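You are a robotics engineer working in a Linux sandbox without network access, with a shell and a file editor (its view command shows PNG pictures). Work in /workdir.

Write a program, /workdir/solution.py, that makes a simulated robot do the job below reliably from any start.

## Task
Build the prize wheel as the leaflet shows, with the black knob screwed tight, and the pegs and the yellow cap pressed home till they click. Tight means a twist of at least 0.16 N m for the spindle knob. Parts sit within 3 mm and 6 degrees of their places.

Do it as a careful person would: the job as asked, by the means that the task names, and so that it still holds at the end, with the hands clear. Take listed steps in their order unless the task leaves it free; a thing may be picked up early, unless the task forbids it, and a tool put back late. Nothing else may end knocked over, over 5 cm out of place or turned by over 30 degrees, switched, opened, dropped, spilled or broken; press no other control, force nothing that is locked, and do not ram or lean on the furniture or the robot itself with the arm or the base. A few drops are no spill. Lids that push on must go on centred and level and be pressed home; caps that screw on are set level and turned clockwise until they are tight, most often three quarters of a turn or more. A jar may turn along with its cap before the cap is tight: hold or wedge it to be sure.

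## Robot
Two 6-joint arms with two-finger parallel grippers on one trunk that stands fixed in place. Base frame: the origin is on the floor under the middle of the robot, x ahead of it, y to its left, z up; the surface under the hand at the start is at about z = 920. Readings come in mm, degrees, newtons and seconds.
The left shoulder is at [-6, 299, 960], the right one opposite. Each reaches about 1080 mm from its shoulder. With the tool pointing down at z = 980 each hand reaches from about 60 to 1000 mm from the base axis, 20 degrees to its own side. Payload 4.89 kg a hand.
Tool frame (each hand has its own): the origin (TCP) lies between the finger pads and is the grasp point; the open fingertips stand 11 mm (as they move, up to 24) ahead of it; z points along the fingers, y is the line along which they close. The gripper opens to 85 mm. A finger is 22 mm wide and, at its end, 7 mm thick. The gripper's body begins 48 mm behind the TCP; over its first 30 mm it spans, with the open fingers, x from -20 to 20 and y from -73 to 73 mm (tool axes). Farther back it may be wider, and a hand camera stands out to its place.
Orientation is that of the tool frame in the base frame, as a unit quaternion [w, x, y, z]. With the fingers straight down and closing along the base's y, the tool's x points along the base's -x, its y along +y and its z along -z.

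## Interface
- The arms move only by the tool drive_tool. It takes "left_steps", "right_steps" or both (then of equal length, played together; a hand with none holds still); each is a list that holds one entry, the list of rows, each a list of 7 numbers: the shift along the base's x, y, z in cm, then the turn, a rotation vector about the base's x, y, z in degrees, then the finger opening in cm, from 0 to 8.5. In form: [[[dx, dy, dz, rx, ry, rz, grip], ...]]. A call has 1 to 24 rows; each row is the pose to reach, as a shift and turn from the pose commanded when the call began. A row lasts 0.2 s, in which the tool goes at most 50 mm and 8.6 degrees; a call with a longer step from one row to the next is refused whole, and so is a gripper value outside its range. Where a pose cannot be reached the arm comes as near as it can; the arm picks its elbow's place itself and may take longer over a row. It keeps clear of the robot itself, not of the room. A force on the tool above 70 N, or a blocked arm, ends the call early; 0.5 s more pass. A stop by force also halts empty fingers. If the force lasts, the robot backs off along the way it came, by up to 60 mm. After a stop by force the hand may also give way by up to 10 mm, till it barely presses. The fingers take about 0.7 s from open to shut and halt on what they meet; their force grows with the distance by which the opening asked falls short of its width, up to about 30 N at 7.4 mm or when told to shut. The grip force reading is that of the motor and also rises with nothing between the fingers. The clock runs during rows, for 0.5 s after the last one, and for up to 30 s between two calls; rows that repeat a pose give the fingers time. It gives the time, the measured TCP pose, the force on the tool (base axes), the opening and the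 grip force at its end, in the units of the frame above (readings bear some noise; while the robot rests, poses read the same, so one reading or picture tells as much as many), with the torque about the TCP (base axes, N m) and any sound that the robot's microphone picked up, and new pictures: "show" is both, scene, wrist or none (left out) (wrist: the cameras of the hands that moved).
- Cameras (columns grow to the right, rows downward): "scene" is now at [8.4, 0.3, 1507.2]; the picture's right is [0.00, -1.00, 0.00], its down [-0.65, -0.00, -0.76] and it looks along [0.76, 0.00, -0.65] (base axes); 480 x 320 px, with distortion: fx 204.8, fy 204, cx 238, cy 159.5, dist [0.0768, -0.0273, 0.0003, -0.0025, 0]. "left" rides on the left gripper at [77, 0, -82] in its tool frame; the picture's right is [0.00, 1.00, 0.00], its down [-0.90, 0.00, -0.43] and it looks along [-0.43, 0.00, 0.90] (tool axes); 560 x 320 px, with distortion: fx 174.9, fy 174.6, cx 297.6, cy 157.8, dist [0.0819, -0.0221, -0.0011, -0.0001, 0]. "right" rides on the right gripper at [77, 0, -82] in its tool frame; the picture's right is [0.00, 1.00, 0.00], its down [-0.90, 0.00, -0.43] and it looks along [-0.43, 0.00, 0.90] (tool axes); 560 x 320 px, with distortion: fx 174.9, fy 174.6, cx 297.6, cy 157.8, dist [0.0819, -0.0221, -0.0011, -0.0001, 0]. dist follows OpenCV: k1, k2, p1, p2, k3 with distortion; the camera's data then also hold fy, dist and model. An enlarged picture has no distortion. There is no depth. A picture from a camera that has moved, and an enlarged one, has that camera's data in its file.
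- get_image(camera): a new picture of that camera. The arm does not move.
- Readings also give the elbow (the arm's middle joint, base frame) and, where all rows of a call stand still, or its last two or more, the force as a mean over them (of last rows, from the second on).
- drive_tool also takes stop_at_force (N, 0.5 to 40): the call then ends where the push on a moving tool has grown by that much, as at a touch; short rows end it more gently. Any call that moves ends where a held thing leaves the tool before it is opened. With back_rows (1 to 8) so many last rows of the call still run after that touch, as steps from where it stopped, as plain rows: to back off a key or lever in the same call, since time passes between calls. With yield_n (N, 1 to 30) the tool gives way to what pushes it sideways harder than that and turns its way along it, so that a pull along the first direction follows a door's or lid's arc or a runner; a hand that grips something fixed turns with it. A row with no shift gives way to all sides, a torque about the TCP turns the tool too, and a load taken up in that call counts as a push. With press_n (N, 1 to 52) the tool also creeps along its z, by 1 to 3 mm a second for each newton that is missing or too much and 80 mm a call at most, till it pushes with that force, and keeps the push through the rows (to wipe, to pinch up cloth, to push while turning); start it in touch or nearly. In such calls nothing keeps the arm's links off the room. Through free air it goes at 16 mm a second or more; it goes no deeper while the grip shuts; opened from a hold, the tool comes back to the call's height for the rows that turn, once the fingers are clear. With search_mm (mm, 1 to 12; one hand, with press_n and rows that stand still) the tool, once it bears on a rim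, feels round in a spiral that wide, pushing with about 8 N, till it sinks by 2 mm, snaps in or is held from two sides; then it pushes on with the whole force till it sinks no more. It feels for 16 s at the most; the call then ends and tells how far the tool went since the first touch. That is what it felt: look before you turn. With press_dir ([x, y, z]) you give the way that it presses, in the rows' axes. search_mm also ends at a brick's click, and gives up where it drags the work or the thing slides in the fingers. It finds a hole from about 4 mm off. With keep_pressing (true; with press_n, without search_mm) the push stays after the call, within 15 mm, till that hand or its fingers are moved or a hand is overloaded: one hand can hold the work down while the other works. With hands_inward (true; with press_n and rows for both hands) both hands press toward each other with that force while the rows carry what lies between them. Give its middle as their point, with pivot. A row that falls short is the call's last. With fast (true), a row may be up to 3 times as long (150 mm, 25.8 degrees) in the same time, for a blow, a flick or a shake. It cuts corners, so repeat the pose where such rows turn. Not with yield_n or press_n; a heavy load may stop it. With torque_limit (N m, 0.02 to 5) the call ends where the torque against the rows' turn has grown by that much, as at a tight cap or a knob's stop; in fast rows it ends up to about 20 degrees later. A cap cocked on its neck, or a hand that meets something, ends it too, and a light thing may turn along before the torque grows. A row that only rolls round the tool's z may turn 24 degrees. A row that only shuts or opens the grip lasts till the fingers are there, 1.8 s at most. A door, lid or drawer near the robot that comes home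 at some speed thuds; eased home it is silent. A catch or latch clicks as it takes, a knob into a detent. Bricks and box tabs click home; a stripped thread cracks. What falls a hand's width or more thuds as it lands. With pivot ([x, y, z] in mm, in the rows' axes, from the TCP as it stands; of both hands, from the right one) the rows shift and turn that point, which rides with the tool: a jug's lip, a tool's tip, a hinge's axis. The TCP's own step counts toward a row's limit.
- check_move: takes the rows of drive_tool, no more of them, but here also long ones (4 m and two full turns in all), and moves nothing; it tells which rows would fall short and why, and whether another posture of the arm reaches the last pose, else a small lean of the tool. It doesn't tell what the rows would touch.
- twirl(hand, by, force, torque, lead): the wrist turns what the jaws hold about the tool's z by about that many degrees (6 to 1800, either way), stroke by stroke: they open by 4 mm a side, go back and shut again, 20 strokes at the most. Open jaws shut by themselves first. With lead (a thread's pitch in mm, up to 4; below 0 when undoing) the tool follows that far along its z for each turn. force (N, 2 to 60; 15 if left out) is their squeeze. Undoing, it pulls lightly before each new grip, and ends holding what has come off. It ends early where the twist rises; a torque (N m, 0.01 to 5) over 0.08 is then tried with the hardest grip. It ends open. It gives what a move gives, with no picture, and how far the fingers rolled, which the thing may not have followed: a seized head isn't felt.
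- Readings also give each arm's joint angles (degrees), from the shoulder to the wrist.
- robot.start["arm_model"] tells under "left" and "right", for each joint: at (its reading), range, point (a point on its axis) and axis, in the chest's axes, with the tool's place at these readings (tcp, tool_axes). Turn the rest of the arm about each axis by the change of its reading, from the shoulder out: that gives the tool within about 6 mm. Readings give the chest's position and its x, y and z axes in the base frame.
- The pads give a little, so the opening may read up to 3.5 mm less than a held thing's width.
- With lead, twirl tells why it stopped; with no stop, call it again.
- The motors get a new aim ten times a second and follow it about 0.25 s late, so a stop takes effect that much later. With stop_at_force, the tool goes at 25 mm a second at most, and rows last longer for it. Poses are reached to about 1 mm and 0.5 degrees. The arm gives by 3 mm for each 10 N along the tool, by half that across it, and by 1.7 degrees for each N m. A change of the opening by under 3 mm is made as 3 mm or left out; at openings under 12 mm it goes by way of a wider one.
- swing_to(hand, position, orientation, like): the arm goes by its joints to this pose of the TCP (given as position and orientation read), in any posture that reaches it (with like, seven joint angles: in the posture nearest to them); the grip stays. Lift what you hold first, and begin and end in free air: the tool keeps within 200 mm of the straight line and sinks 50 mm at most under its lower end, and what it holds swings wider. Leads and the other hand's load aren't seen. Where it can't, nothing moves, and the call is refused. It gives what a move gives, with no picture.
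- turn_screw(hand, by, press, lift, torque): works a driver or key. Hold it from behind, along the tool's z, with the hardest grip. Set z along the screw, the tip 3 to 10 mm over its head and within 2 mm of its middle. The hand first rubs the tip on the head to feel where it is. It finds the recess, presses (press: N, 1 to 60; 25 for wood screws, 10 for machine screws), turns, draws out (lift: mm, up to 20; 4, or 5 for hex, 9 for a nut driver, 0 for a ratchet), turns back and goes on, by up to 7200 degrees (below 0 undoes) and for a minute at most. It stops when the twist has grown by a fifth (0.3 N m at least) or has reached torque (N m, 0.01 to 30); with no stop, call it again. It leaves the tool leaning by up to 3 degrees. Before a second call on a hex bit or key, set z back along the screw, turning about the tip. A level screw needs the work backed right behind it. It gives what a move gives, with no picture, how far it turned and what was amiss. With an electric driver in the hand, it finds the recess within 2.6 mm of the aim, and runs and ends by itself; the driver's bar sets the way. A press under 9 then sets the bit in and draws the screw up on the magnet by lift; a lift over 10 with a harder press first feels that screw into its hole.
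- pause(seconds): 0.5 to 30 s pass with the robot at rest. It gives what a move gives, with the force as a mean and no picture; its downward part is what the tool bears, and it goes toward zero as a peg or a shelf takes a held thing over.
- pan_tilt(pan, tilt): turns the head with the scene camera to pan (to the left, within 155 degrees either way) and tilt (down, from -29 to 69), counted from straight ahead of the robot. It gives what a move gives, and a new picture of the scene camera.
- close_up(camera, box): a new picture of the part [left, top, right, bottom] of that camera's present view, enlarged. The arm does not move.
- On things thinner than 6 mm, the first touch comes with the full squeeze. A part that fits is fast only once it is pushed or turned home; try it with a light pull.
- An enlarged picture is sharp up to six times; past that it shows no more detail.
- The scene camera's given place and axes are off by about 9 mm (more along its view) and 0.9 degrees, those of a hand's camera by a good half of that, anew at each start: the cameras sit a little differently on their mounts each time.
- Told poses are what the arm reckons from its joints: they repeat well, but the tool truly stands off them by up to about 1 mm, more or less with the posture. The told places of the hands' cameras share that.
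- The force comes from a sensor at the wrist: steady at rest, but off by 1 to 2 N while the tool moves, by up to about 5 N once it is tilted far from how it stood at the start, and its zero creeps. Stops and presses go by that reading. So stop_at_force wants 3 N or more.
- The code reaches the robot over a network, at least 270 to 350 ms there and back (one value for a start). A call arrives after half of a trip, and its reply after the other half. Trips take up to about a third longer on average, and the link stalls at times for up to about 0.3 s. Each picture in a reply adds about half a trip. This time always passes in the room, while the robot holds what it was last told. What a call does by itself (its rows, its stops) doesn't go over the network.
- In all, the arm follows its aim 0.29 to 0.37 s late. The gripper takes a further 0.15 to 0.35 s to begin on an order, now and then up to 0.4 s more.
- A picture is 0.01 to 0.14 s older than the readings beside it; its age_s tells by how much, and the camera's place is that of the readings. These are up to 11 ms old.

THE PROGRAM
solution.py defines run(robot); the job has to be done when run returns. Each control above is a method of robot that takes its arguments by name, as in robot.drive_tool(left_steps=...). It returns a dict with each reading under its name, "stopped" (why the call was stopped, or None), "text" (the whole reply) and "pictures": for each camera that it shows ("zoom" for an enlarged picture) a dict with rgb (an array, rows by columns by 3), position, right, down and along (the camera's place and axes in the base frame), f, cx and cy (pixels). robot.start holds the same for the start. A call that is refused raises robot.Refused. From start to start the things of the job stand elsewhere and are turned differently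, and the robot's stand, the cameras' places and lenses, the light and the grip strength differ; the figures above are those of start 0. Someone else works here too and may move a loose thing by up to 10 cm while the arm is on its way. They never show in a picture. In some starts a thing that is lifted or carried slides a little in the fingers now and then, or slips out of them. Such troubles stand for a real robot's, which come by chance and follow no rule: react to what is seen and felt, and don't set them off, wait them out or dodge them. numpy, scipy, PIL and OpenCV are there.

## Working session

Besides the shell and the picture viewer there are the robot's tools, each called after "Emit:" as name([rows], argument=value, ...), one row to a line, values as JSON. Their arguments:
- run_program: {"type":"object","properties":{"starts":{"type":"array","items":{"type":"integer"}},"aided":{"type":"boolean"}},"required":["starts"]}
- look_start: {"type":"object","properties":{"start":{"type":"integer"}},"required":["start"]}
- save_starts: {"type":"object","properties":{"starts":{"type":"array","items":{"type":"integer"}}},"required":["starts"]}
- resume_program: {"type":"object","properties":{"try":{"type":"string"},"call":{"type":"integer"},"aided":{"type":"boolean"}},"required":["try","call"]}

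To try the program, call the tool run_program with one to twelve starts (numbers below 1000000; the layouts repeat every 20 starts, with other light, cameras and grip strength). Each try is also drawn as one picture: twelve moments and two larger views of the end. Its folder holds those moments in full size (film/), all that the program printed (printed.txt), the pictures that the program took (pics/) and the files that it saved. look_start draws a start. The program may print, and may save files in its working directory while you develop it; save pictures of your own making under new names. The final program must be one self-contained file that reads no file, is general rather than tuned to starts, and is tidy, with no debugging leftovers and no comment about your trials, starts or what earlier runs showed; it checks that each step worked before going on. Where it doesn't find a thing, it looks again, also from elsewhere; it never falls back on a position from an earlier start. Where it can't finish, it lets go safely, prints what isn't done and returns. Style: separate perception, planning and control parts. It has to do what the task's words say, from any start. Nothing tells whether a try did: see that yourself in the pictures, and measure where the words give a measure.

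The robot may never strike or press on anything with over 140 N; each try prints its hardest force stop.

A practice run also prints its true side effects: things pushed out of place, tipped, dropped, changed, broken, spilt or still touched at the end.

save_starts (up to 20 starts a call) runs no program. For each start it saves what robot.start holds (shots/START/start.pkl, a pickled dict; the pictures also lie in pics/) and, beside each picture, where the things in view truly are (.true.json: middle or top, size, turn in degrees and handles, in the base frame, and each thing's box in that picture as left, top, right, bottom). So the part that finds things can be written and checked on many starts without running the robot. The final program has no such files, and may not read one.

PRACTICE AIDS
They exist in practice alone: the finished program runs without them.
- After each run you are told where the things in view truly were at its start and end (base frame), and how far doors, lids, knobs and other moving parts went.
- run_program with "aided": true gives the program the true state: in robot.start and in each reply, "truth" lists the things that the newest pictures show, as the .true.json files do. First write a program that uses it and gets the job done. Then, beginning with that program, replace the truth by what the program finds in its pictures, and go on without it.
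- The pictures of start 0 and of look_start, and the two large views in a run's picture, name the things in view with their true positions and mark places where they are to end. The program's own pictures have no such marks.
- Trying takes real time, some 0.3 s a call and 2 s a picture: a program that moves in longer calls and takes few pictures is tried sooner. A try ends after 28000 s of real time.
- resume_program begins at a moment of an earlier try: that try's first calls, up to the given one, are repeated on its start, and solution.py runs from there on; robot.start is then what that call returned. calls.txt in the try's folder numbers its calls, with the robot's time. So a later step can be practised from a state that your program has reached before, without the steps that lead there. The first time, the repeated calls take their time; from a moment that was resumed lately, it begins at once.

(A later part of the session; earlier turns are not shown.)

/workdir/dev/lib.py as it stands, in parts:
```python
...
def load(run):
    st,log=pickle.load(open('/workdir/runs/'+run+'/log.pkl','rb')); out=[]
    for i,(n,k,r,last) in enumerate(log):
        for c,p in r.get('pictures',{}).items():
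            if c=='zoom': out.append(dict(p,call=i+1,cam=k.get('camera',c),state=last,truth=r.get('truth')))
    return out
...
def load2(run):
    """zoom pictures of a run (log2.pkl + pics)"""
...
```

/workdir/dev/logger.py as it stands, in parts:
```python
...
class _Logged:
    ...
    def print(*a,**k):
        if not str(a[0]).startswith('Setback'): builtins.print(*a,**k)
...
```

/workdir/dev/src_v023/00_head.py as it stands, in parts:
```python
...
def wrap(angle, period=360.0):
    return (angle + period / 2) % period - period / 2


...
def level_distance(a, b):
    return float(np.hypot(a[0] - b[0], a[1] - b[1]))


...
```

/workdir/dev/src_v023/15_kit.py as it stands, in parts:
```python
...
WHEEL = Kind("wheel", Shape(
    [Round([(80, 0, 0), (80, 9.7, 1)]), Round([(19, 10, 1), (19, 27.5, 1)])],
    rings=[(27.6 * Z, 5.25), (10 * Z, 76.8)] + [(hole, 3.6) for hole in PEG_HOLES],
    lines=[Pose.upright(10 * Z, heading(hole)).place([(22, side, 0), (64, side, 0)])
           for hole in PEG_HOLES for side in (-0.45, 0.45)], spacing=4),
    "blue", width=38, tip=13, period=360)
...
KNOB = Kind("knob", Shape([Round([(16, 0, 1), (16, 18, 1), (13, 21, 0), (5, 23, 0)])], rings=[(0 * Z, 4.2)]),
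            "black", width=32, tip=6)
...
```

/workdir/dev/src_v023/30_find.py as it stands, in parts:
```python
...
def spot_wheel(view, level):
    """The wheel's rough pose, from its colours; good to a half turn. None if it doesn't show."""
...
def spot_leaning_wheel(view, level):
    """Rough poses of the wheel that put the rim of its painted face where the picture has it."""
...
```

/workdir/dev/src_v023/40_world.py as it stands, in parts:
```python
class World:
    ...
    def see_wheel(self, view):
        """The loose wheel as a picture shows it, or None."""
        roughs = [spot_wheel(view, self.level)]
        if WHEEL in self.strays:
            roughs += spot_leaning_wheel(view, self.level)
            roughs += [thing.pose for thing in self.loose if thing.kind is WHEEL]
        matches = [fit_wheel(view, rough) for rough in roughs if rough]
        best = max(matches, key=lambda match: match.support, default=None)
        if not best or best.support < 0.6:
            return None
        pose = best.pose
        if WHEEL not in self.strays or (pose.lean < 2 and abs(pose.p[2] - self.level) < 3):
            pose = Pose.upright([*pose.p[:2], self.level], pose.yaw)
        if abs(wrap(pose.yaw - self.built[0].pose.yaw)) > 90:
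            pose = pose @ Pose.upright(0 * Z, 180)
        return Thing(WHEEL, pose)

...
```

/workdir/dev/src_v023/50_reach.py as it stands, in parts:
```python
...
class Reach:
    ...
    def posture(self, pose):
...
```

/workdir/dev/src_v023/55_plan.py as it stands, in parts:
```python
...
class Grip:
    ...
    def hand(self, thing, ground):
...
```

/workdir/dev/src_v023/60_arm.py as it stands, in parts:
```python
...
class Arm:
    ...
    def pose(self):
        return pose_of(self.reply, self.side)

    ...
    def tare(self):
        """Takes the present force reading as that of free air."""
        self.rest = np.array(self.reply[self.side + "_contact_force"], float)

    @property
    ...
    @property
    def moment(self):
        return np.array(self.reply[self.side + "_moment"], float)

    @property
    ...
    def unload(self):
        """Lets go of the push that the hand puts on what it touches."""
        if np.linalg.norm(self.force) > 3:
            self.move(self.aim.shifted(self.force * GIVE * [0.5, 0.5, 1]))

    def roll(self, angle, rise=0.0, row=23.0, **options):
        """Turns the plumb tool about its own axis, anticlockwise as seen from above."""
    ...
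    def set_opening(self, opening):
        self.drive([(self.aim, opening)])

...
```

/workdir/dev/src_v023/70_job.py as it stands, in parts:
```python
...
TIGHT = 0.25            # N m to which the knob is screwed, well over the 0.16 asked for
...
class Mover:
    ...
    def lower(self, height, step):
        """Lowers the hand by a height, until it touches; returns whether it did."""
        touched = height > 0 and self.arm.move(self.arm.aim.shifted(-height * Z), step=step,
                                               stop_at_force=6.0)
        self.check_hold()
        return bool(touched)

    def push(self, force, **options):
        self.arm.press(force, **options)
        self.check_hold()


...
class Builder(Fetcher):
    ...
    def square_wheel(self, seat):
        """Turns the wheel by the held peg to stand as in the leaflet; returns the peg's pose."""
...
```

```bash
cd /workdir; sed -n 331,640p src/70_job.py; cat dev/logger.py dev/inject.py
```

```text
                raise Setback(f"the fingers met something on the way to the {thing.kind.name}")
            arm.move(Pose([*hand.p[:2], arm.pose.p[2] + TIP_CLEARANCE + tips - shut_tips], hand.R))

    def take(self, step, thing, grip=None):
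        """Closes the fingers on a measured part; returns the grip, which may be a better one."""
        arm, world, kind = self.arm, self.world, step.kind
        ground, bodies = world.ground(thing), world.obstacles(thing)
        if not (grip and grip.direct and stands(thing)
                and crowding(grip.hand(thing, ground), grip.opening(kind), bodies) < 3):
            grip = self.plan(step, thing, [arm.side])
        if not grip:
            raise Setback(f"the {kind.name} is out of reach or hemmed in")
        self.failed.append(grip)
        self.reach_for(thing, grip, ground)
        arm.set_opening(0.0)
        world.loose.remove(thing)
        if abs(arm.width - grip.width(kind)) > 4.5:
            self.let_go()
            raise Setback(f"the fingers have missed the {kind.name}")
        self.failed.pop()
        self.holding = Thing(kind, between_pads(kind, arm.pose.inverse() @ thing.pose))
        self.held_width, self.held_at = arm.width, arm.pose.p
        return grip

    def measure_held(self, view):
        """Notes where the held part sits in the fingers; returns whether it has slid in them."""
        arm, held = self.arm, self.holding
        match = fit_held(view, held.kind, arm.pose, held.pose)
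        pose, pads = arm.pose.inverse() @ match.pose, pad_middle(held.kind.width)
        change = pose @ held.pose.inverse()
        if match.support > 0.45:
            held.pose = pose
        return match.support < 0.25 or (match.support > 0.45 and (
            np.linalg.norm(change.place(pads) - pads) > 2.5 or change.lean > 8))

    def set_down(self):
        """Stands the held part on a free spot of the board."""
        arm, world, held = self.arm, self.world, self.holding
        if not by_its_ends(held.pose):
            self.measure_held(arm.look(arm.pose.place(held.points), 8))
        hand = plan_rest(world, arm.reach, held, arm.width + 14, arm.aim.p)
        if not hand:
            raise Setback(f"there is no room for the {held.kind.name}")
        self.travel(hand.shifted(14 * Z))
        self.lower(22, step=2.0)
        arm.unload()
        pose = arm.pose @ held.pose
        thing = Thing(held.kind, pose)
        if pose.lean < 20:
            thing = Thing(held.kind, Pose.upright([*pose.p[:2], world.level], pose.yaw), set_down=True)
        world.strays.add(held.kind)
        world.add(thing)
        self.let_go()

    def fetch(self, step):
        """Takes up a part for the step in a grip that will do to seat it."""
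        for _ in range(4):
            grip = self.take(step, *self.approach(step))
            self.lift(24)
            if grip.direct:
                return
            self.set_down()
        raise Setback(f"the {step.kind.name} won't stand")

    def follow_up(self, step):
        """Looks where a part was lost. If that rests on its own place, grips it and returns that."""
        arm, world = self.arm, self.world
        spot, self.lost_at = self.lost_at, None
        arm.move(arm.reach.drawn_in(arm.aim.shifted(100 * Z)))
        self.look_from(seat_pose(world, step).p + step.kind.height * Z, 200, aim=(-0.45, 0))
        self.inspect()
        seat = seat_pose(world, step)
        view = arm.look(around(seat.p + step.depth / 2 * Z, step.kind.shape.hull.max() + 5), 15)
        pose = fit_on_seat(view, step, seat, world.bodies())
        if not pose:
            self.survey(spot)
            return None
        thing = Thing(step.kind, Pose.upright(pose.p, pose.yaw))
        world.loose = [other for other in world.loose
                       if level_distance(other.centre, thing.centre) > 10] + [thing]
        self.lost_at = spot
        if not self.take(step, thing).direct:
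            raise Setback(f"the {step.kind.name} has to be taken anew")
        self.lost_at = None
        return Pose([*pose.p[:2], seat.p[2]], thing.pose.R)


class Builder(Fetcher):
    """Puts the parts in their places."""

    def __init__(self, robot):
        super().__init__(robot)
        self.regrips = 0            # in the present step

    def aim(self, step):
        """Holds the part over its place and measures both; returns the pose to seat it in."""
        arm, world, held = self.arm, self.world, self.holding
        cost, spin = plan_spin(world, step, arm.reach, held.pose)
        if cost == np.inf:
            raise Setback(f"the hand can't bring the {step.kind.name} to its place")
        seat, carrier = seat_pose(world, step, spin), world.part(step.carrier)
        entry = seat.shifted(step.depth * Z)
        rise = peek_rise(step, entry, held.pose.local(arm.camera.p))
        self.travel(arm.reach.drawn_in(entry.shifted(rise * Z) @ held.pose.inverse()))
        view = arm.look(np.vstack([arm.pose.place(held.points), around(entry.p, 6)]), 4)
        if self.measure_held(view) and self.regrips < 2:
            raise Setback(f"the {step.kind.name} has slid in the fingers")
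        blockers = [*world.bodies(carrier), (step.kind.shape, arm.pose @ held.pose)]
        match = fit_entry(view, carrier, step, blockers)
        if match.support < 0.45:
            return seat
        if carrier.kind is WHEEL:
            world.shift(carrier, Pose(carrier.pose.p, match.pose.R))
        return seat.shifted(match.pose.place(step.seat + step.depth * Z) - entry.p)

    def gap(self, seat):
        """How far the held part is above its seat."""
        return (self.arm.pose @ self.holding.pose).p[2] - seat.p[2]

    def slide_on(self, step, seat):
        """Lowers a loosely fitting part to its seat, feeling for the way where it catches."""
        self.lower(self.gap(seat) - step.depth + 5, step=2.0)
        for _ in range(4):
            if self.gap(seat) < step.depth - 3.5:
                self.lower(self.gap(seat) + 4, step=4.0)
            before = self.gap(seat)
            if before < 1.5:
                return True
            self.push(9.0)
            if self.gap(seat) > before - 2:
                if self.gap(seat) < 4.5:
                    return True
                self.push(10.0, search_mm=3.0)
            self.arm.unload()
        return self.gap(seat) < 4.5

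    def click_in(self, step, seat):
        """Sets a part in its hole or on its pin and presses on it; returns whether it went in."""
        self.lower(self.gap(seat) - step.depth + 8, step=1.5)
        self.push(14.0)
        wheel_gives = 2.3 * (step.carrier is WHEEL)
        if not self.arm.clicked and self.gap(seat) > step.depth - 2 - wheel_gives:
            return False
        for force in (19.0, 24.0, 30.0, 38.0):
            if not self.arm.clicked:
                self.push(force)
        return True

    def press_home(self, thing):
        """Presses on a part's top with the shut fingers until it clicks."""
        arm, top = self.arm, thing.pose.place(thing.kind.height * Z)
        hands = [Pose(top + fingertip(0) * Z, hand_rotation(yaw)) for yaw in range(0, 360, 15)]
        _, hand = cheapest([(strain(arm.reach, hand, 30), hand) for hand in hands],
                           lambda hand: crowding(hand, 0, self.world.bodies(thing)))
        if not hand:
            return False
        self.travel(hand.shifted(16 * Z), 0.0)
        arm.tare()
        self.lower(18, step=2.0)
        for force in (24.0, 32.0, 42.0, 52.0):
            if not arm.clicked:
                self.push(force)
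        arm.unload()
        home = arm.clicked or arm.pose.p[2] < hand.p[2] + 0.8
        self.lift_clear()
        return home

    def screw_on(self, step, seat):
        """Sets the knob on the thread and turns it clockwise, stroke by stroke, until it is tight."""
        arm = self.arm
        self.lower(self.gap(seat) - step.depth + 9, step=2.0)
        self.push(6.0)
        if self.gap(seat) > step.depth - 2.5:
            self.push(8.0, search_mm=2.5)
        if self.gap(seat) > step.depth - 2.5:
            return False
        for _ in range(14):
            swing = min(arm.reach.posture(arm.aim).roll + arm.reach.roll_limit - 22, 300)
            stopped = arm.roll(-swing, -PITCH * swing / 360, torque_limit=0.12)
            if stopped and self.gap(seat) < 3 and self.tighten():
                return True
            self.regrip(arm.reach.roll_limit - 8)
        return False

    def regrip(self, roll):
        """Takes the knob anew, with the arm's last joint at that angle."""
        arm = self.arm
        arm.set_opening(KNOB.width + 10)
        arm.roll(roll - arm.reach.posture(arm.aim).roll)
        arm.set_opening(0.0)
        self.check_hold()

    def tighten(self):
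        """Twists the knob slowly; returns whether it bears a twist that counts as tight."""
        arm = self.arm
        self.regrip(40)
        free, twists = arm.moment[2], [0.0]
        for _ in range(5):
            arm.roll(-30, row=2.0, torque_limit=max(TIGHT + 0.02 - twists[-1], 0.1))
            twists.append(abs(arm.moment[2] - free))
            if twists[-1] > TIGHT - 0.02:
                return True
        return np.mean(twists[-3:]) > TIGHT - 0.06

    def insert(self, step, seat=None):
        """Seats the held part; seat is given where that already rests on its place."""
        arm, kind = self.arm, step.kind
        way = self.screw_on if kind is KNOB else self.click_in if step.clicks else self.slide_on
        for _ in range(3):
            if not seat:
                seat = self.aim(step)
                arm.move(seat.shifted((step.depth + 3) * Z) @ self.holding.pose.inverse(), step=15.0)
                arm.tare()
            if way(step, seat):
                return seat
            self.lift(step.depth + 13 - self.gap(seat))
            seat = None
        raise Setback(f"the {kind.name} won't go in")

    def square_wheel(self, seat):
        """Turns the wheel by the held peg to stand as in the leaflet; returns the peg's pose."""
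        arm, world = self.arm, self.world
        wheel, plinth = world.part(WHEEL), world.built[0]
        start = wheel.pose.local(seat.p)
        by = np.clip(wrap(plinth.pose.yaw - wheel.pose.yaw), -15, 15)
        world.shift(wheel, Pose.upright(wheel.pose.p, wheel.pose.yaw + by))
        goal, now = wheel.pose.place(start), (arm.pose @ self.holding.pose).p
        arm.move(arm.aim.shifted((goal - now) * [1, 1, 0] + 1.5 * Z), step=2.0)
        return Pose(goal, seat.R)

    def finish(self, step, seat):
        """Lets go of the seated part, and checks that it is home."""
        arm, world, kind = self.arm, self.world, step.kind
        arm.unload()
        if step.carrier is WHEEL:
            seat = self.square_wheel(seat)
        self.let_go()
        carrier = world.part(step.carrier)
        yaw = seat.yaw if kind is WHEEL else carrier.pose.yaw
        thing = Thing(kind, Pose.upright(seat.p, yaw), carrier=carrier)
        home = not step.clicks or arm.clicked or self.press_home(thing)
        world.built.append(thing)
        view = self.inspect()
        match = refine(view, *thing.body, TURNING if kind.period else ON_LEVEL,
                       world.bodies(thing), reach=3)
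        if not home or match.support < 0.4 or level_distance(match.pose.p, thing.pose.p) > 4:
            world.built.remove(thing)
            world.strays.add(kind)
            self.lost_at = np.r_[seat.p[:2], world.level]
            raise Setback(f"the {kind.name} is not home")

    def mount(self, step):
        """One go at a step, from wherever the last go has ended."""
        if self.holding:
            self.regrips += 1
            self.lift(step.depth + 13 - self.gap(seat_pose(self.world, step)))
            self.set_down()
        seat = None if self.lost_at is None else self.follow_up(step)
        if not seat:
            self.fetch(step)
        self.finish(step, self.insert(step, seat))

    def build(self):
        persist(self.find_kit, goes=3)
        for step in STEPS:
            self.failed, self.looks, self.regrips = [], 0, 0
            for arm in self.arms.values():
                arm.clicked = False
            persist(self.mount, step, goes=12)
        self.park()

    def stand_back(self):
        """Puts down what is held, and takes the hand away."""
        with suppress(Setback):
            if self.holding:
                self.lift(24)
                self.set_down()
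        with suppress(Setback):
            if not self.holding:
                self.park()


def persist(action, *arguments, goes):
    for _ in range(goes - 1):
        try:
            return action(*arguments)
        except Setback as setback:
            print(f"Setback: {setback}.")
    return action(*arguments)


def run(robot):
    builder = Builder(robot)
    try:
        builder.build()
        print("The prize wheel is built.")
    except Exception as trouble:
        left = STEPS[max(len(builder.world.built) - 1, 0):]
        print(f"Stopped: {trouble}. Not done:", ", ".join(step.kind.name for step in left) or "parking")
        builder.stand_back()


# ---- development logger (not part of the final program)
import pickle as _pickle, traceback as _tb, sys as _sys
class _Logged:
    def __init__(s,robot):
        s._r=robot; s.start=robot.start; s.Refused=robot.Refused; s.log=[]; s.last=robot.start; s.notes=[]; s.pics=0; s.trace=open('trace.txt','w')
    def __getattr__(s,name):
        def call(**k):
            r=getattr(s._r,name)(**k)
            if 'left_position' in r: s.last=r
            s.log.append((name,k,{a:b for a,b in r.items()},{a:b for a,b in s.last.items() if a not in('pictures','text','truth')}))
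            who=[f.name for f in _tb.extract_stack()[:-1] if f.name not in('<module>','_run_code','_run_module_as_main','run','<lambda>','persist','build','drive','move','mount','enlarge','look','w','send','_b','f','_pr','_m','call')][-3:]
            if name=='close_up': s.pics+=1; s.say('pic',s.pics-1,k['camera'],'/'.join(who))
            elif name=='drive_tool':
                h='left' if 'left_steps' in k else 'right'
                s.say('/'.join(who),h[0],'t',r['t'],'p',r[h+'_position'],'F',r[h+'_contact_force'],'Mz',r[h+'_moment'][2],'w',r[h+'_grip_width'],{a:b for a,b in k.items() if 'steps' not in a and a!='press_dir'} or '',(r['stopped'] or '').split('): ')[-1].replace('the force on the tool changed by as much as was asked','TOUCH').replace('the commanded pose is now the measured pose','')[:90],r.get('heard',''))
            return r
        return call
    def say(s,*a): print(len(s.log),*a,file=s.trace,flush=True)
    def save(s):
        out=[]
        for n,k,r,last in s.log:
            r=dict(r)
            r['pictures']={c:{a:b for a,b in p.items() if a!='rgb'} for c,p in r.get('pictures',{}).items()}
            out.append((n,k,r,last))
        _pickle.dump((s.start,out,s.notes),open('log2.pkl','wb'))
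np.set_printoptions(suppress=True,legacy='1.25')
_KINDS=(PLINTH,WHEEL)+SMALL_PARTS
_refine=refine
def refine(view,shape,start,freedom,blockers=(),frame=None,reach=1.6):
    m=_refine(view,shape,start,freedom,blockers,frame,reach)
    name=next((k.name for k in _KINDS if k.shape is shape),None); by=_sys._getframe(1).f_code.co_name
    if by=='<listcomp>': by=_sys._getframe(2).f_code.co_name
    if name and by not in('explain_laid_out','fit_fallen','see_parts'):
        bl=[(next((k.name for k in _KINDS if k.shape is s),None) or next(('holder '+k.name for k in _KINDS if k.holder is s),None),p.p,p.R) for s,p in blockers]
        LOG.notes.append(dict(pic=view.index,by=by,name=name,start=(start.p,start.R),pose=(m.pose.p,m.pose.R),support=m.support,camera=(view.camera.p,view.camera.R),blockers=bl))
        if by not in('fit_wheel','fit_plinth'): LOG.say('   fit',by,name,'pic',view.index,m.pose.p.round(2),turn_vector(m.pose.R).round(1),'d',(m.pose.p-start.p).round(2),round(m.support,2))
    return m
_vinit=View.__init__
def _vi(self,*a,**k):
    _vinit(self,*a,**k); self.index=LOG.pics-1
View.__init__=_vi
def _traced(owner,name,show):
    f=getattr(owner,name) if owner else globals()[name]
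    def w(*a,**k):
        r=f(*a,**k); LOG.say('  >',name,show(a,r)); return r
    setattr(owner,name,w) if owner else globals().__setitem__(name,w)
_traced(Builder,'gap',lambda a,r:round(r,2))
_traced(Builder,'aim',lambda a,r:(r.p.round(2),round(r.yaw,1),'held',a[0].holding.pose.p.round(2)))
_traced(None,'fit_wheel',lambda a,r:(r.pose.p.round(2),round(r.pose.yaw,1),round(r.support,2)))
_traced(None,'plan_grip',lambda a,r:(a[2].kind.name,r and '%s y%d t%d s%d gap%.0f %s'%(r.side[0],r.yaw,r.tilt,r.shift,r.gap,'direct'*r.direct+'END'*r.endwise)))
_traced(None,'calibrate',lambda a,r:(r[0].p.round(2),turn_vector(r[0].R).round(2),r[1].p.round(2),round(r[2],2)))
_traced(World,'notice',lambda a,r:' '.join('%s(%d,%d,%d)l%d/%.2f'%(t.kind.name[:5],*t.centre,t.pose.lean,t.score) for t in a[0].loose[::-1]))
_traced(Finder,'measure',lambda a,r:(a[1].kind.name,a[1].centre.round(1),'lean',round(a[1].pose.lean),round(heading(a[1].pose.R[:,2]))))
_traced(Fetcher,'measure_held',lambda a,r:r)
_traced(None,'plan_rest',lambda a,r:r and (r.p.round(),r.R[:,2].round(2)))
_traced(None,'fit_on_seat',lambda a,r:r and (r.p-a[2].p).round(1))
_build=Builder.build
def _b(self):
    global BUILDER
    BUILDER=self
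    try: _build(self)
    except Setback: raise
    except Exception: print(_tb.format_exc()); raise
Builder.build=_b
_sinit=Setback.__init__
def _si(self,*a): _sinit(self,*a); LOG.say('!!! SETBACK',*a)
Setback.__init__=_si
_run=run
def run(robot):
    global LOG
    LOG=_Logged(robot)
    global print
    import builtins
    def print(*a,**k):
        if not str(a[0]).startswith('Setback'): builtins.print(*a,**k)
    try: _run(LOG)
    except Exception: print(_tb.format_exc())
    finally: LOG.save(); print('t',LOG.last['t'])
SNAPS=[]
def _plain(t): return (t.kind.name,t.pose.p,t.pose.R,t.score,t.set_down)
def _snap(owner,name):
    f=getattr(owner,name)
    def w(self,a,*r):
        world=BUILDER.world; arm=BUILDER.arm
        SNAPS.append(dict(what=name,pic=LOG.pics-(name=='notice'),call=len(LOG.log),mount=(arm.mount.p,arm.mount.R),level=world.level,board=(world.board[0].p,world.board[0].R,*world.board[1:]),strays=[k.name for k in world.strays],thing=_plain(a) if name=='measure' else None,**{n:[_plain(t) for t in getattr(world,n)] for n in('built','loose','holders')}))
        return f(self,a,*r)
    setattr(owner,name,w)
_snap(World,'notice'); _snap(Finder,'measure')
_save=_Logged.save
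def _sv(s): _save(s); _pickle.dump(SNAPS,open('snaps.pkl','wb'))
_Logged.save=_sv


# ---- development trouble injection
_P=dict(peg=.45,default=.4,limit=2,noclick=0.1,slide=0.05)
_count=Counter()
_get=_Logged.__getattr__
def _inj(s,name):
    call=_get(s,name)
    if name!='drive_tool': return call
    def f(**k):
        if not hasattr(_Logged,'rng'): _Logged.rng=np.random.default_rng(int(s.start['pictures']['scene']['rgb'].astype(np.int64).sum()))
        who=[x.name for x in _tb.extract_stack()]; held=BUILDER.holding; key=next(a for a in k if 'steps' in a); rows=k[key][0]; n=len(BUILDER.world.built)
        if held and 'travel' in who and len(rows)>5 and _count[n]<_P['limit'] and s.rng.random()<_P.get(held.kind.name,_P['default'])*(0.3 if _count[n] else 1):
            _count[n]+=1; at=s.rng.integers(0,len(rows)-2); wide=min(BUILDER.held_width+12,85)/10
            call(**{key:[[r if i<at else r[:6]+[wide] for i,r in enumerate(rows[:min(at+5,len(rows)-1)])]]})
            r=dict(call(**{key:[[[0,0,0,0,0,0,0]]]})); r['stopped']='the held thing left the tool'
            s.say('### DROP',held.kind.name,at,len(rows)); return r
        return call(**k)
    return f
_Logged.__getattr__=_inj
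_press=Arm.press
def _pr(self,force,**o):
    who=[x.name for x in _tb.extract_stack()]; n=len(BUILDER.world.built)
    if 'click_in' in who:
        if ('nc',n) not in _count: _count['nc',n]=int(LOG.rng.random()<_P['noclick'])
        if _count['nc',n] and force>14: LOG.say('### SOFT'); force=8
    return _press(self,force,**o)
Arm.press=_pr
_mh=Fetcher.measure_held
def _m(self,view):
    r=_mh(self,view)
    if 'aim' in [x.name for x in _tb.extract_stack()] and LOG.rng.random()<_P['slide']: LOG.say('### SLIDE'); return True
    return r
Fetcher.measure_held=_m
```

```bash
cd /workdir/dev; ls ../runs | tail -20; grep -h "fit finish" ../runs/02[23]_*/trace.txt | awk '{print $4, $NF}' | sort -k1,1 -k2,2n | awk '{a[$1]=a[$1]" "$2} END{for(k in a) print k, a[k]}' | cut -c1-420; for r in 023_start41 023_start42 023_start44; do grep -h "tighten" ../runs/$r/trace.txt | cut -c1-230; echo; done
```

```text
021_start2
021_start3
021_start4
021_start5
021_start6
021_start7
021_start8
021_start9
022_start13
022_start17
022_start18
022_start23
022_start26
022_start27
023_start40
023_start41
023_start42
023_start43
023_start44
023_start45
arrow  0.73 0.78 0.8 0.81 0.85 0.9 0.9 0.91 0.92
cap  0.75 0.77 0.78 0.79 0.8 0.81 0.84 0.84 0.88
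wheel  0.88 0.89 0.89 0.9 0.9 0.9 0.9 0.9 0.9 0.9 0.91 0.92
hub  0.82 0.82 0.83 0.84 0.84 0.88 0.89 0.89 0.9 0.9 0.9 0.92
bearing  0.83 0.85 0.86 0.87 0.88 0.88 0.88 0.88 0.89 0.89 0.89 0.9
knob  0.73 0.87 0.89 0.89 0.89 0.91 0.91 0.94 0.95 0.95 0.96 0.96
peg  0.2 0.24 0.48 0.73 0.73 0.73 0.74 0.75 0.76 0.77 0.77 0.77 0.77 0.78 0.78 0.79 0.79 0.79 0.79 0.79 0.8 0.8 0.8 0.8 0.8 0.8 0.8 0.8 0.81 0.81 0.81 0.81 0.81 0.81 0.81 0.81 0.82 0.82 0.82 0.82 0.82 0.82 0.83 0.83 0.83 0.83 0.83 0.83 0.83 0.83 0.84 0.84 0.84 0.84 0.84 0.84 0.84 0.85 0.85 0.85 0.85 0.85 0.86 0.87 0.87 0.87 0.88 0.88 0.88 0.88 0.89
post  0.7 0.71 0.75 0.75 0.77 0.8 0.81 0.82 0.87
336 tighten/regrip/set_opening r t 842.0 p [592.6, 2.6, 1038.7] F [0.7, 0.1, -0.5] Mz -0.01 w 42.9   
337 tighten/regrip/roll r t 843.8 p [592.6, 2.7, 1038.7] F [0.4, -0.3, 0.3] Mz -0.02 w 42.9   
338 tighten/regrip/set_opening r t 846.2 p [593.4, 2.5, 1038.9] F [3.4, -2.0, 0.1] Mz 0.04 w 31.2   
339 screw_on/tighten/roll r t 849.9 p [593.5, 2.7, 1038.8] F [0.6, 0.4, -0.6] Mz -0.12 w 31.2 {'torque_limit': 0.27} the torque grew by the amount asked; the commanded pose is now the measured one 
340 screw_on/tighten/roll r t 851.1 p [593.5, 2.6, 1038.8] F [0.3, 0.5, -0.3] Mz -0.14 w 31.2 {'torque_limit': 0.11000000000000001} the torque grew by the amount asked; the commanded pose is now the measured one 
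341 screw_on/tighten/roll r t 852.4 p [593.5, 2.7, 1038.8] F [0.7, 0.3, -0.1] Mz -0.14 w 31.2 {'torque_limit': 0.1} the torque grew by the amount asked; the commanded pose is now the measured one 
342 screw_on/tighten/roll r t 853.6 p [593.5, 2.7, 1038.8] F [0.3, -0.2, -0.1] Mz -0.16 w 31.2 {'torque_limit': 0.1} the torque grew by the amount asked; the commanded pose is now the measured one 
343 screw_on/tighten/roll r t 854.9 p [593.6, 2.7, 1038.8] F [0.3, 0.1, -0.1] Mz -0.15 w 31.2 {'torque_limit': 0.1} the torque grew by the amount asked; the commanded pose is now the measured one 

226 tighten/regrip/set_opening l t 514.7 p [642.6, 102.2, 1035.4] F [0.1, -0.6, -0.1] Mz -0.02 w 41.6   
227 tighten/regrip/roll l t 516.5 p [642.7, 102.2, 1035.5] F [0.0, -0.3, -0.1] Mz -0.01 w 41.6   
228 tighten/regrip/set_opening l t 518.2 p [642.7, 102.1, 1035.6] F [0.3, -0.7, -0.4] Mz -0.03 w 31.2   
229 screw_on/tighten/roll l t 523.4 p [642.7, 102.2, 1035.6] F [0.1, -0.1, -0.3] Mz -0.31 w 31.2 {'torque_limit': 0.27} the torque grew by the amount asked; the commanded pose is now the measured one 

269 tighten/regrip/set_opening r t 628.2 p [642.7, -47.9, 1038.1] F [1.1, 0.3, -0.4] Mz 0.0 w 42.3   
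270 tighten/regrip/roll r t 630.1 p [642.9, -48.1, 1038.1] F [0.6, 0.3, -0.4] Mz 0.01 w 42.3   
271 tighten/regrip/set_opening r t 632.7 p [642.9, -48.1, 1038.3] F [0.9, 0.2, 0.2] Mz 0.01 w 31.6   
272 screw_on/tighten/roll r t 638.7 p [643.1, -47.9, 1038.2] F [0.2, 0.0, -0.3] Mz -0.12 w 30.7 {'torque_limit': 0.27} the torque grew by the amount asked; the commanded pose is now the measured one 
273 screw_on/tighten/roll r t 640.0 p [643.1, -47.9, 1038.2] F [0.1, 0.5, 0.3] Mz -0.3 w 30.7 {'torque_limit': 0.14} the torque grew by the amount asked; the commanded pose is now the measured one 
```

```bash
cd /workdir/dev; cat lib.py | head -80; cat show.py; cat tr.sh; cat fails.py
```

```text
import glob,pickle,sys
exec(''.join(open(f).read() for f in sorted(glob.glob('/workdir/src/[0-4]*.py'))))
def q2R(q): return Rotation.from_quat([q[1],q[2],q[3],q[0]]).as_matrix()
def load(run):
    st,log=pickle.load(open('/workdir/runs/'+run+'/log.pkl','rb')); out=[]
    for i,(n,k,r,last) in enumerate(log):
        for c,p in r.get('pictures',{}).items():
            if c=='zoom': out.append(dict(p,call=i+1,cam=k.get('camera',c),state=last,truth=r.get('truth')))
    return out
def mk(p,mount=None):
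    h=p['cam']; s=p['state']
    tool=Pose(s[h+'_position'],q2R(s[h+'_orientation']))
    v=View(p,mount,(gripper_shape(s[h+'_grip_width']),tool)); v.tool=tool; return v
def overlay(v,items,size=460,half=None,gamma=.75):
    px=np.vstack([outline(v,s,p)[1] for s,p in items[:1]])
    c=(px.min(0)+px.max(0))/2; half=half or (px.max(0)-px.min(0)).max()*.56+4; k=size/(2*half)
    M=np.array([[k,0,size/2-k*c[0]],[0,k,size/2-k*c[1]]])
    im=cv2.warpAffine((255*(v.rgb/255.)**gamma).astype(np.uint8),M,(size,size),flags=cv2.INTER_CUBIC)
    for s,p in items:
        for u in outline(v,s,p)[1]:
            q=M@[*u,1]; cv2.circle(im,(int(q[0]*8),int(q[1]*8)),9,(0,255,255),-1,cv2.LINE_AA,3)
    return im
def sheet(ims,cols=4,name='/workdir/a.png'):
    ims=ims+[0*ims[0]]*(-len(ims)%cols)
    cv2.imwrite(name,np.vstack([np.hstack(ims[i:i+cols]) for i in range(0,len(ims),cols)])[...,::-1])
def load2(run):
    """zoom pictures of a run (log2.pkl + pics)"""
    st,log,notes=pickle.load(open('/workdir/runs/'+run+'/log2.pkl','rb')); out=[]
    files=sorted(glob.glob('/workdir/runs/%s/pics/*_zoom.png'%run),key=lambda f:int(f.split('/')[-1].split('_')[0]))
    for i,(n,k,r,last) in enumerate(log):
        for c,p in r.get('pictures',{}).items():
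            if c=='zoom':
                f=files[len(out)]
                out.append(dict(p,rgb=cv2.imread(f)[...,::-1].copy(),call=i+1,cam=k.get('camera',c),state=last,truth=r.get('truth'),file=f))
    return st,out,log,notes
"""show.py run pic [pic...] : overlays of the last fits in these pictures"""
from lib import *
K={k.name:k for k in (PLINTH,WHEEL)+SMALL_PARTS}
def view_of(P,notes,i):
    p=P[i]; v=mk(p); ns=[n for n in notes if n['pic']==i]
    if ns: v.camera=Pose(*ns[0]['camera'])
    return v,ns
def blockers_of(n): return [((K[b[7:]].holder if b.startswith('holder') else K[b].shape),Pose(p,R)) for b,p,R in n['blockers'] if b]
def best(ns):
    d={}
    for n in ns:
        k=(n['by'],n['name'])
        if k not in d or n['support']>=d[k]['support']: d[k]=n
    return list(d.values())
def draw(v,ns,k=1.2,gamma=.7,crop=None):
    im=cv2.resize((255*(v.rgb/255.)**gamma).astype(np.uint8),None,fx=k,fy=k,interpolation=cv2.INTER_CUBIC)
    for j,n in enumerate(best(ns)):
        for u in outline(v,K[n['name']].shape,Pose(*n['pose']),blockers_of(n))[1]:
            q=(u+.5)*k-.5; cv2.circle(im,(int(q[0]*8),int(q[1]*8)),7,[(0,255,255),(255,0,255),(0,255,0)][j%3],-1,cv2.LINE_AA,3)
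    out=np.zeros((int(320*k)+2,int(560*k)+2,3),np.uint8); out[:im.shape[0],:im.shape[1]]=im
    return out if crop is None else out[:,int(out.shape[1]*(.5-crop/2)):int(out.shape[1]*(.5+crop/2))].copy()
if __name__=='__main__':
    ims=[]; opt=dict(a[2:].split('=') for a in sys.argv[1:] if a.startswith('--'))
    for a in sys.argv[1:]:
        if a.startswith('--'): continue
        if 'start' in a: st,P,log,notes=load2(a); run=a; continue
        v,ns=view_of(P,notes,int(a)); im=draw(v,ns if opt.get('raw')!='1' else [],float(opt.get('k',1.2)),crop=float(opt['crop']) if 'crop' in opt else None)
        cv2.putText(im,run[4:]+' '+a,(4,14),0,.5,(255,255,255),1); ims.append(im)
    sheet(ims,int(opt.get('cols',2)))
#!/bin/bash
# tr.sh run from to [width]
awk -v a=$2 -v b=$3 '$1>=a && $1<=b' /workdir/runs/$1/trace.txt | grep -v "fit inspect\|> gap" | sed -e 's/array//g; s/; the commanded pose.*got//; s/; the commanded pose is now the measured one//; s/ Mz [-0-9.]*\( w\)/\1/; s/ t [0-9.]* p / /; s/stop_at_force/saf/; s/  */ /g' | cut -c1-${4:-170}
import sys,re,glob
out=[]
for d in sorted(glob.glob('/workdir/runs/%s*'%sys.argv[1])):
    L=open(d+'/trace.txt').read().split('\n'); pics=[]
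    for i,l in enumerate(L):
        if 'SETBACK' in l and sys.argv[2] in l:
            pics.append(next(x.split()[2] for x in L[i::-1] if x.split()[1]=='pic'))
    if pics: out+=[d.split('/')[-1]]+pics[:int(sys.argv[3])]
print(*out)
```

```bash
cd /workdir; python - <<'EOF'
import re
p='src/70_job.py'; s=open(p).read()
def rep(a,b):
    global s
    assert s.count(a)==1,(a,s.count(a)); s=s.replace(a,b)
rep('''        self.lower(18, step=2.0)
        for force in (24.0, 32.0, 42.0, 52.0):
            if not arm.clicked:
                self.push(force)
        arm.unload()
        home = arm.clicked or arm.pose.p[2] < hand.p[2] + 0.8
''','''        there = self.lower(20, step=2.0)
        for force in (24.0, 32.0, 42.0, 52.0):
            if there and not arm.clicked:
                self.push(force)
        arm.unload()
        home = arm.clicked or (there and -3 < arm.pose.p[2] - hand.p[2] < 0.8)
''')
rep('''        """Takes the knob anew, with the arm's last joint at that angle."""
        arm = self.arm
        arm.set_opening(KNOB.width + 10)
        arm.roll(roll - arm.reach.posture(arm.aim).roll)
        arm.set_opening(0.0)
''','''        """Takes the knob anew, with the arm's last joint at that angle."""
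        arm = self.arm
        arm.set_opening(KNOB.width + 10)
        arm.roll(roll - arm.reach.posture(arm.aim).roll)
        arm.tare()
        arm.set_opening(0.0)
''')
rep('''        free, twists = arm.moment[2], [0.0]
        for _ in range(5):
            arm.roll(-30, row=2.0, torque_limit=max(TIGHT + 0.02 - twists[-1], 0.1))
            twists.append(abs(arm.moment[2] - free))
            if twists[-1] > TIGHT - 0.02:
                return True
        return np.mean(twists[-3:]) > TIGHT - 0.06
''','''        for _ in range(2):
            missing = TIGHT - arm.twist
            if missing > 0.02:
                stopped = arm.roll(-30, row=2.0, torque_limit=max(missing, 0.1))
                if "torque" not in str(stopped):
                    return False
        return True
''')
rep('''        if step.carrier is WHEEL:
            seat = self.square_wheel(seat)''','''        if step.carrier is WHEEL and arm.clicked:
            seat = self.square_wheel(seat)''')
rep('''        if not home or match.support < 0.4 or level_distance(match.pose.p, thing.pose.p) > 4:''',
'''        shown = match.support > (0.4 if arm.clicked else 0.6)
        if not (home and shown and level_distance(match.pose.p, thing.pose.p) < 4):''')
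open(p,'w').write(s)
p='src/60_arm.py'; s=open(p).read()
rep('''        """Takes the present force reading as that of free air."""
        self.rest = np.array(self.reply[self.side + "_contact_force"], float)
''','''        """Takes the present readings of force and moment as those of free air."""
        self.rest = np.array(self.reply[self.side + "_contact_force"], float)
        self.rest_moment = self.reply[self.side + "_moment"][2]
''')
rep('''    def moment(self):
        return np.array(self.reply[self.side + "_moment"], float)
''','''    def twist(self):
        """The moment (N m) with which the hand turns what it holds clockwise, seen from above."""
        return float(self.rest_moment - self.reply[self.side + "_moment"][2])
''')
open(p,'w').write(s)
p='src/40_world.py'; s=open(p).read()
rep('''        roughs = [spot_wheel(view, self.level)]
        if WHEEL in self.strays:
            roughs += spot_leaning_wheel(view, self.level)
            roughs += [thing.pose for thing in self.loose if thing.kind is WHEEL]
''','''        before = [thing.pose for thing in self.loose if thing.kind is WHEEL]
        roughs = [spot_wheel(view, self.level)]
        if WHEEL in self.strays:
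            roughs += spot_leaning_wheel(view, self.level) + before
''')
rep('''        if abs(wrap(pose.yaw - self.built[0].pose.yaw)) > 90:
''','''        if abs(wrap(pose.yaw - [*before, self.built[0].pose][0].yaw)) > 90:
''')
open(p,'w').write(s)
EOF
grep -n "moment" src/*.py; cd dev; grep -n "SETBACK\|###" ../runs/023_start41/trace.txt | cut -d: -f2- | cut -c1-90 | head -40; ./tr.sh 023_start41 56 70 200
```

```text
src/30_find.py:247:    area = cv2.moments(silhouette(view, [(kind.shape, pose)]))
src/60_arm.py:68:        """Takes the present readings of force and moment as those of free air."""
src/60_arm.py:70:        self.rest_moment = self.reply[self.side + "_moment"][2]
src/60_arm.py:78:        """The moment (N m) with which the hand turns what it holds clockwise, seen from above."""
src/60_arm.py:79:        return float(self.rest_moment - self.reply[self.side + "_moment"][2])
43 ### DROP bearing 9 15
46 !!! SETBACK the bearing has slipped out of the fingers
64 !!! SETBACK the bearing has slipped out of the fingers
106 ### DROP wheel 8 13
109 !!! SETBACK the wheel has slipped out of the fingers
137 ### SLIDE
137 !!! SETBACK the wheel has slid in the fingers
184 ### DROP knob 10 13
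187 !!! SETBACK the knob has slipped out of the fingers
196 !!! SETBACK the knob is not where it was
221 !!! SETBACK the knob is not where it was
236 !!! SETBACK the knob is not where it was
284 ### DROP knob 8 13
287 !!! SETBACK the knob has slipped out of the fingers
355 ### DROP peg 0 14
358 !!! SETBACK the peg has slipped out of the fingers
412 ### DROP peg 9 16
415 !!! SETBACK the peg has slipped out of the fingers
430 ### DROP peg 1 9
433 !!! SETBACK the peg has slipped out of the fingers
471 ### SOFT
472 ### SOFT
473 ### SOFT
474 ### SOFT
497 ### DROP peg 8 15
500 !!! SETBACK the peg has slipped out of the fingers
528 !!! SETBACK the peg is not where it was
550 ### DROP peg 3 18
553 !!! SETBACK the peg has slipped out of the fingers
582 ### DROP peg 0 11
585 !!! SETBACK the peg has slipped out of the fingers
635 ### DROP arrow 1 15
638 !!! SETBACK the arrow has slipped out of the fingers
673 ### DROP cap 9 15
676 !!! SETBACK the cap has slipped out of the fingers
56 take/reach_for/travel l [658.8, 87.8, 1063.7] F [0.6, -0.8, 0.7] w 44.1 
57 take/reach_for/travel l [658.7, 87.8, 998.3] F [1.0, -0.3, 0.6] w 44.1 
58 fetch/take/reach_for l [658.5, 87.8, 969.7] F [0.8, -0.7, 1.1] w 44.1 {'saf': 5.0} 
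59 fetch/take/set_opening l [658.2, 88.2, 970.7] F [-0.1, 2.6, 3.4] w 30.0 
60 fetch/lift/unload l [658.2, 87.9, 970.9] F [1.2, 0.2, 1.1] w 30.0 
61 fetch/lift l [658.2, 87.9, 994.9] F [0.9, -0.8, 0.3] w 0.0 {'saf': 10.0} the held thing left the tool 
62 lift/check_hold/set_opening l [658.1, 87.9, 994.7] F [1.0, -0.8, 0.1] w 0.0 
63 give_up_hold/let_go/set_opening l [658.1, 87.9, 994.7] F [0.9, -0.9, 0.3] w 10.6 
64 give_up_hold/let_go/lift_clear l [658.1, 88.0, 1077.7] F [1.0, -0.7, 0.0] w 10.6 
64 !!! SETBACK the bearing has slipped out of the fingers
65 follow_up l [658.1, 88.1, 1129.2] F [1.0, -0.3, -0.2] w 10.6 
66 follow_up/look_from/travel l [584.7, 3.5, 1071.7] F [0.7, -0.1, 0.6] w 85.1 
67 pic 22 left follow_up/inspect
68 pic 23 left follow_up
68 fit fit_on_seat bearing pic 23 [593.56 2.95 990.13] [ 1. -0.3 0. ] d [0.23 0.63 1.1 ] 0.1
68 > fit_on_seat None
69 survey/look_from/travel l [652.6, 87.4, 1121.2] F [0.0, -0.8, 0.0] w 85.1 
70 pic 24 left follow_up/survey
70 > fit_wheel (([608.76, 206.78, 938.56]), -180.0, 0.98)
70 > notice beari(658,83,945)l12/0.64 knob(674,-164,950)l0/0.49 peg(544,-157,955)l0/0.72 peg(544,-207,955)l0/0.67 peg(599,-207,955)l0/0.65 peg(599,-157,955)l0/0.66 peg(599,-258,956)l0/0.72 cap(673,-24
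70 > plan_grip ('bearing', 'l y255 t-20 s0 gap7 ')
```

```bash
cd /workdir/dev; cat truth.py; ./tr.sh 023_start41 50 57 200 | grep -v "^5. [a-z_/]* [lr] \[" ; python truth.py 023_start41 bearing 50 72; echo; ./tr.sh 023_start43 394 401 170| grep -v notice; python truth.py 023_start43 post 575 592;  ./tr.sh 023_start43 580 589 170| grep -v notice
```

```text
import sys,pickle,numpy as np
st,log,notes=pickle.load(open('/workdir/runs/%s/log2.pkl'%sys.argv[1],'rb')); name=sys.argv[2]; last={}
for i,(n,k,r,l) in enumerate(log):
    if int(sys.argv[3])<=i+1<=int(sys.argv[4]):
        for t in r.get('truth') or []:
            if name in t['name'] and (name!='peg' or t['tilt']>3):
                s=(tuple(t['centre']),t['tilt'])
                if s not in last: last[s]=1; print(i+1,t['name'],*s)
50 pic 18 left follow_up
50 fit fit_on_seat bearing pic 18 [593.26 1.82 989.27] [-0.8 0.3 0. ] d [ 0.23 -0.44 -0.45] 0.09
50 > fit_on_seat None
52 pic 19 left follow_up/survey
52 > fit_wheel (([608.91, 206.83, 938.83]), 179.9, 0.97)
52 > notice beari(658,85,948)l0/0.69 knob(674,-164,950)l0/0.53 peg(544,-157,955)l0/0.72 peg(544,-207,955)l0/0.67 peg(599,-207,955)l0/0.62 peg(599,-158,955)l0/0.68 peg(599,-258,956)l0/0.72 cap(674,-243
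52 > plan_grip ('bearing', 'l y75 t0 s0 gap7 direct')
54 pic 20 left fetch/approach
54 > notice beari(656,82,952)l23/0.69 knob(674,-164,950)l0/0.53 peg(544,-157,955)l0/0.72 peg(544,-207,955)l0/0.67 peg(599,-207,955)l0/0.62 peg(599,-158,955)l0/0.68 peg(599,-258,956)l0/0.72 cap(674,-24
55 pic 21 left fetch/approach/measure
55 > measure ('bearing', ([656.1, 81.1, 952.3]), 'lean', 27, 70)
55 > plan_grip ('bearing', 'l y0 t10 s0 gap7 ')
50 brass bearing (656.0, 83.0, 955.0) 27
59 brass bearing (657.0, 84.0, 956.0) 31
60 brass bearing (657.0, 84.0, 957.0) 31
61 brass bearing (654.0, 81.0, 956.0) 28

394 fetch/take/set_opening l [580.9, -81.8, 965.8] F [-1.7, 1.6, 0.6] w 13.3 
395 fetch/lift l [581.4, -81.4, 990.1] F [-0.1, 1.1, -0.8] w 13.3 {'saf': 10.0} 
396 pic 107 left fetch/set_down
396 fit fit_held peg pic 107 [581.83 -73.81 971.03] [ 69. 70.3 -58.1] d [1.3 0.52 1.3 ] 0.81
396 fit fit_held peg pic 107 [580.73 -73.34 978.75] [ 72.7 74.1 -55.9] d [0.35 0.05 0.14] 0.44
396 > measure_held False
396 > plan_rest (([575., 252., 965.]), ([-0.19, 0.11, -0.98]))
397 fetch/set_down/travel l [577.5, 141.1, 1079.2] F [-0.5, 0.9, 0.1] w 13.3 
398 fetch/set_down/travel l [574.3, 252.7, 984.3] F [-0.1, 1.1, 0.2] w 0.0 the held thing left the tool 
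399 travel/check_hold/set_opening l [574.6, 252.8, 984.0] F [-0.4, 0.6, 0.2] w 0.0 
400 give_up_hold/let_go/set_opening l [574.6, 252.7, 984.0] F [-0.6, 0.6, 0.3] w 10.7 
401 give_up_hold/let_go/lift_clear l [574.6, 252.6, 1088.2] F [-0.8, 0.9, 0.0] w 10.7 
401 !!! SETBACK the peg has slipped out of the fingers
575 pointer post (587.0, 277.0, 946.0) 90
583 pointer post (587.0, 276.0, 946.0) 90
584 pointer post (587.0, 276.0, 970.0) 90
586 pointer post (612.0, 342.0, 946.0) 90
580 take/reach_for/travel l [579.8, 282.5, 984.4] F [-0.9, 0.5, -0.1] w 26.1 
581 fetch/take/reach_for l [579.4, 282.6, 965.8] F [-0.4, 0.1, 0.2] w 26.1 {'saf': 5.0} TOUCH 
582 fetch/take/reach_for l [579.4, 282.6, 966.9] F [-1.0, 0.3, -0.3] w 26.1 
583 fetch/take/set_opening l [579.4, 282.6, 967.1] F [-0.6, 0.2, 0.0] w 11.9 
584 fetch/lift l [579.5, 282.6, 990.8] F [-1.3, 0.1, -1.1] w 11.9 {'saf': 10.0} 
585 pic 156 left fetch/set_down
585 fit fit_held post pic 156 [620.91 257.45 968.95] [-110.5 34.1 113. ] d [ 0.27 0.54 -0.2 ] 0.75
585 fit fit_held post pic 156 [620.91 257.45 968.95] [-110.5 34.1 113. ] d [ 0.27 0.54 -0.2 ] 0.75
585 > measure_held False
585 > plan_rest (([587., 255., 987.]), ([-0.76, 0. , -0.65]))
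586 fetch/set_down/travel l [579.3, 281.4, 1103.4] F [-0.9, 0.3, -0.6] w 0.0 the held thing left the tool thud
587 travel/check_hold/set_opening l [579.4, 281.7, 1103.4] F [-0.9, 0.3, -0.7] w 0.0 
588 give_up_hold/let_go/set_opening l [579.4, 281.7, 1103.4] F [-1.0, 0.4, -0.8] w 10.7 
589 give_up_hold/let_go/lift_clear l [579.4, 281.6, 1103.4] F [-1.0, 0.3, -0.6] w 10.7 
589 !!! SETBACK the post has slipped out of the fingers
```

```bash
cd /workdir/dev; python - <<'EOF'
from lib import *
st,P,log,notes=load2('023_start41')
for t in P[138]['truth']: print({k:v for k,v in t.items() if k not in('box',)})
S=pickle.load(open('../runs/023_start41/snaps.pkl','rb')); print(len(S), S[5].keys(), S[5]['pic'],S[5]['what'])
for r in range(40,46): print(r,len(pickle.load(open('../runs/023_start%d/snaps.pkl'%r,'rb'))))
EOF
ls ../runs | tr '\n' ' ' | cut -c1-3000
```

```text
{'name': 'brass bearing', 'centre': [594.0, 3.0, 962.0], 'size': [30.0, 30.0, 20.0], 'yaw': -21.0, 'tilt': 0, 'foot_top_z': [952.0, 972.0]}
{'name': 'painted wheel', 'centre': [593.0, 3.0, 986.0], 'size': [160.0, 160.0, 28.0], 'yaw': 92.0, 'tilt': 0, 'foot_top_z': [972.0, 1000.0]}
{'name': 'hub plate', 'centre': [593.0, 3.0, 1004.0], 'size': [44.0, 44.0, 8.0], 'yaw': -119.0, 'tilt': 0, 'foot_top_z': [1000.0, 1008.0]}
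{'name': 'pointer post', 'centre': [758.0, -158.0, 980.0], 'size': [12.0, 12.0, 80.0], 'yaw': -90.0, 'tilt': 0, 'foot_top_z': [940.0, 1020.0]}
{'name': 'pointer arrow', 'centre': [754.0, -238.0, 953.0], 'size': [24.0, 62.0, 10.0], 'yaw': -90.0, 'tilt': 0, 'foot_top_z': [948.0, 958.0]}
{'name': 'wheel peg', 'centre': [592.0, 71.0, 990.0], 'size': [13.0, 13.0, 32.0], 'yaw': -57.0, 'tilt': 3, 'foot_top_z': [974.0, 1006.0]}
{'name': 'wheel peg', 'centre': [534.0, 35.0, 989.0], 'size': [13.0, 13.0, 32.0], 'yaw': -88.0, 'tilt': 1, 'foot_top_z': [973.0, 1005.0]}
{'name': 'wheel peg', 'centre': [596.0, -65.0, 989.0], 'size': [13.0, 13.0, 32.0], 'yaw': -13.0, 'tilt': 2, 'foot_top_z': [973.0, 1005.0]}
{'name': 'wheel peg', 'centre': [651.0, 39.0, 989.0], 'size': [13.0, 13.0, 32.0], 'yaw': -66.0, 'tilt': 1, 'foot_top_z': [973.0, 1005.0]}
{'name': 'wheel peg', 'centre': [448.0, -203.0, 927.0], 'size': [13.0, 13.0, 32.0], 'yaw': -15.0, 'tilt': 90, 'foot_top_z': [918.0, 935.0]}
{'name': 'wheel peg', 'centre': [539.0, -99.0, 947.0], 'size': [13.0, 13.0, 32.0], 'yaw': 9.0, 'tilt': 90, 'foot_top_z': [939.0, 954.0]}
{'name': 'spindle knob', 'centre': [593.0, 3.0, 1021.0], 'size': [32.0, 32.0, 23.0], 'yaw': -4.0, 'tilt': 0, 'foot_top_z': [1009.0, 1032.0]}
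{'name': 'pointer cap', 'centre': [673.0, -243.0, 948.0], 'size': [18.0, 18.0, 17.0], 'yaw': -90.0, 'tilt': 0, 'foot_top_z': [940.0, 957.0]}
{'name': 'wheel plinth', 'centre': [622.0, 2.0, 980.0], 'size': [120.0, 178.0, 81.0], 'yaw': -90.0, 'tilt': 0, 'foot_top_z': [940.0, 1021.0]}
{'name': 'wooden spoon', 'centre': [555.0, 643.0, 926.0], 'size': [317.0, 59.0, 12.0], 'yaw': 86.0, 'tilt': 0, 'foot_top_z': [920.0, 932.0]}
{'name': 'prize wheel board', 'centre': [668.0, 2.0, 939.0], 'size': [630.0, 340.0, 38.0], 'yaw': -90.0, 'tilt': 0, 'foot_top_z': [920.0, 958.0]}
98 dict_keys(['what', 'pic', 'call', 'mount', 'level', 'board', 'strays', 'thing', 'built', 'loose', 'holders']) 21 measure
40 146
41 98
42 125
43 94
44 89
45 163
002_start1 003_start3 004_start3 005_start3 006_start3 007_start3 008_start3 009_start15 009_start6 010_start0 010_start1 010_start10 010_start11 010_start12 010_start14 010_start16 010_start19 010_start2 010_start4 010_start5 010_start8 011_start3 011_start6 012_start3 012_start6 013_start3 013_start6 014_start3 015_start3 016_start3 017_start3 017_start6 017_start7 017_start9 018_start20 018_start21 018_start22 018_start24 018_start25 018_start28 018_start30 018_start31 018_start32 018_start33 018_start34 018_start35 019_start28 020_start20 020_start31 021_start0 021_start1 021_start2 021_start3 021_start4 021_start5 021_start6 021_start7 021_start8 021_start9 022_start13 022_start17 022_start18 022_start23 022_start26 022_start27 023_start40 023_start41 023_start42 023_start43 023_start44 023_start45 
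```

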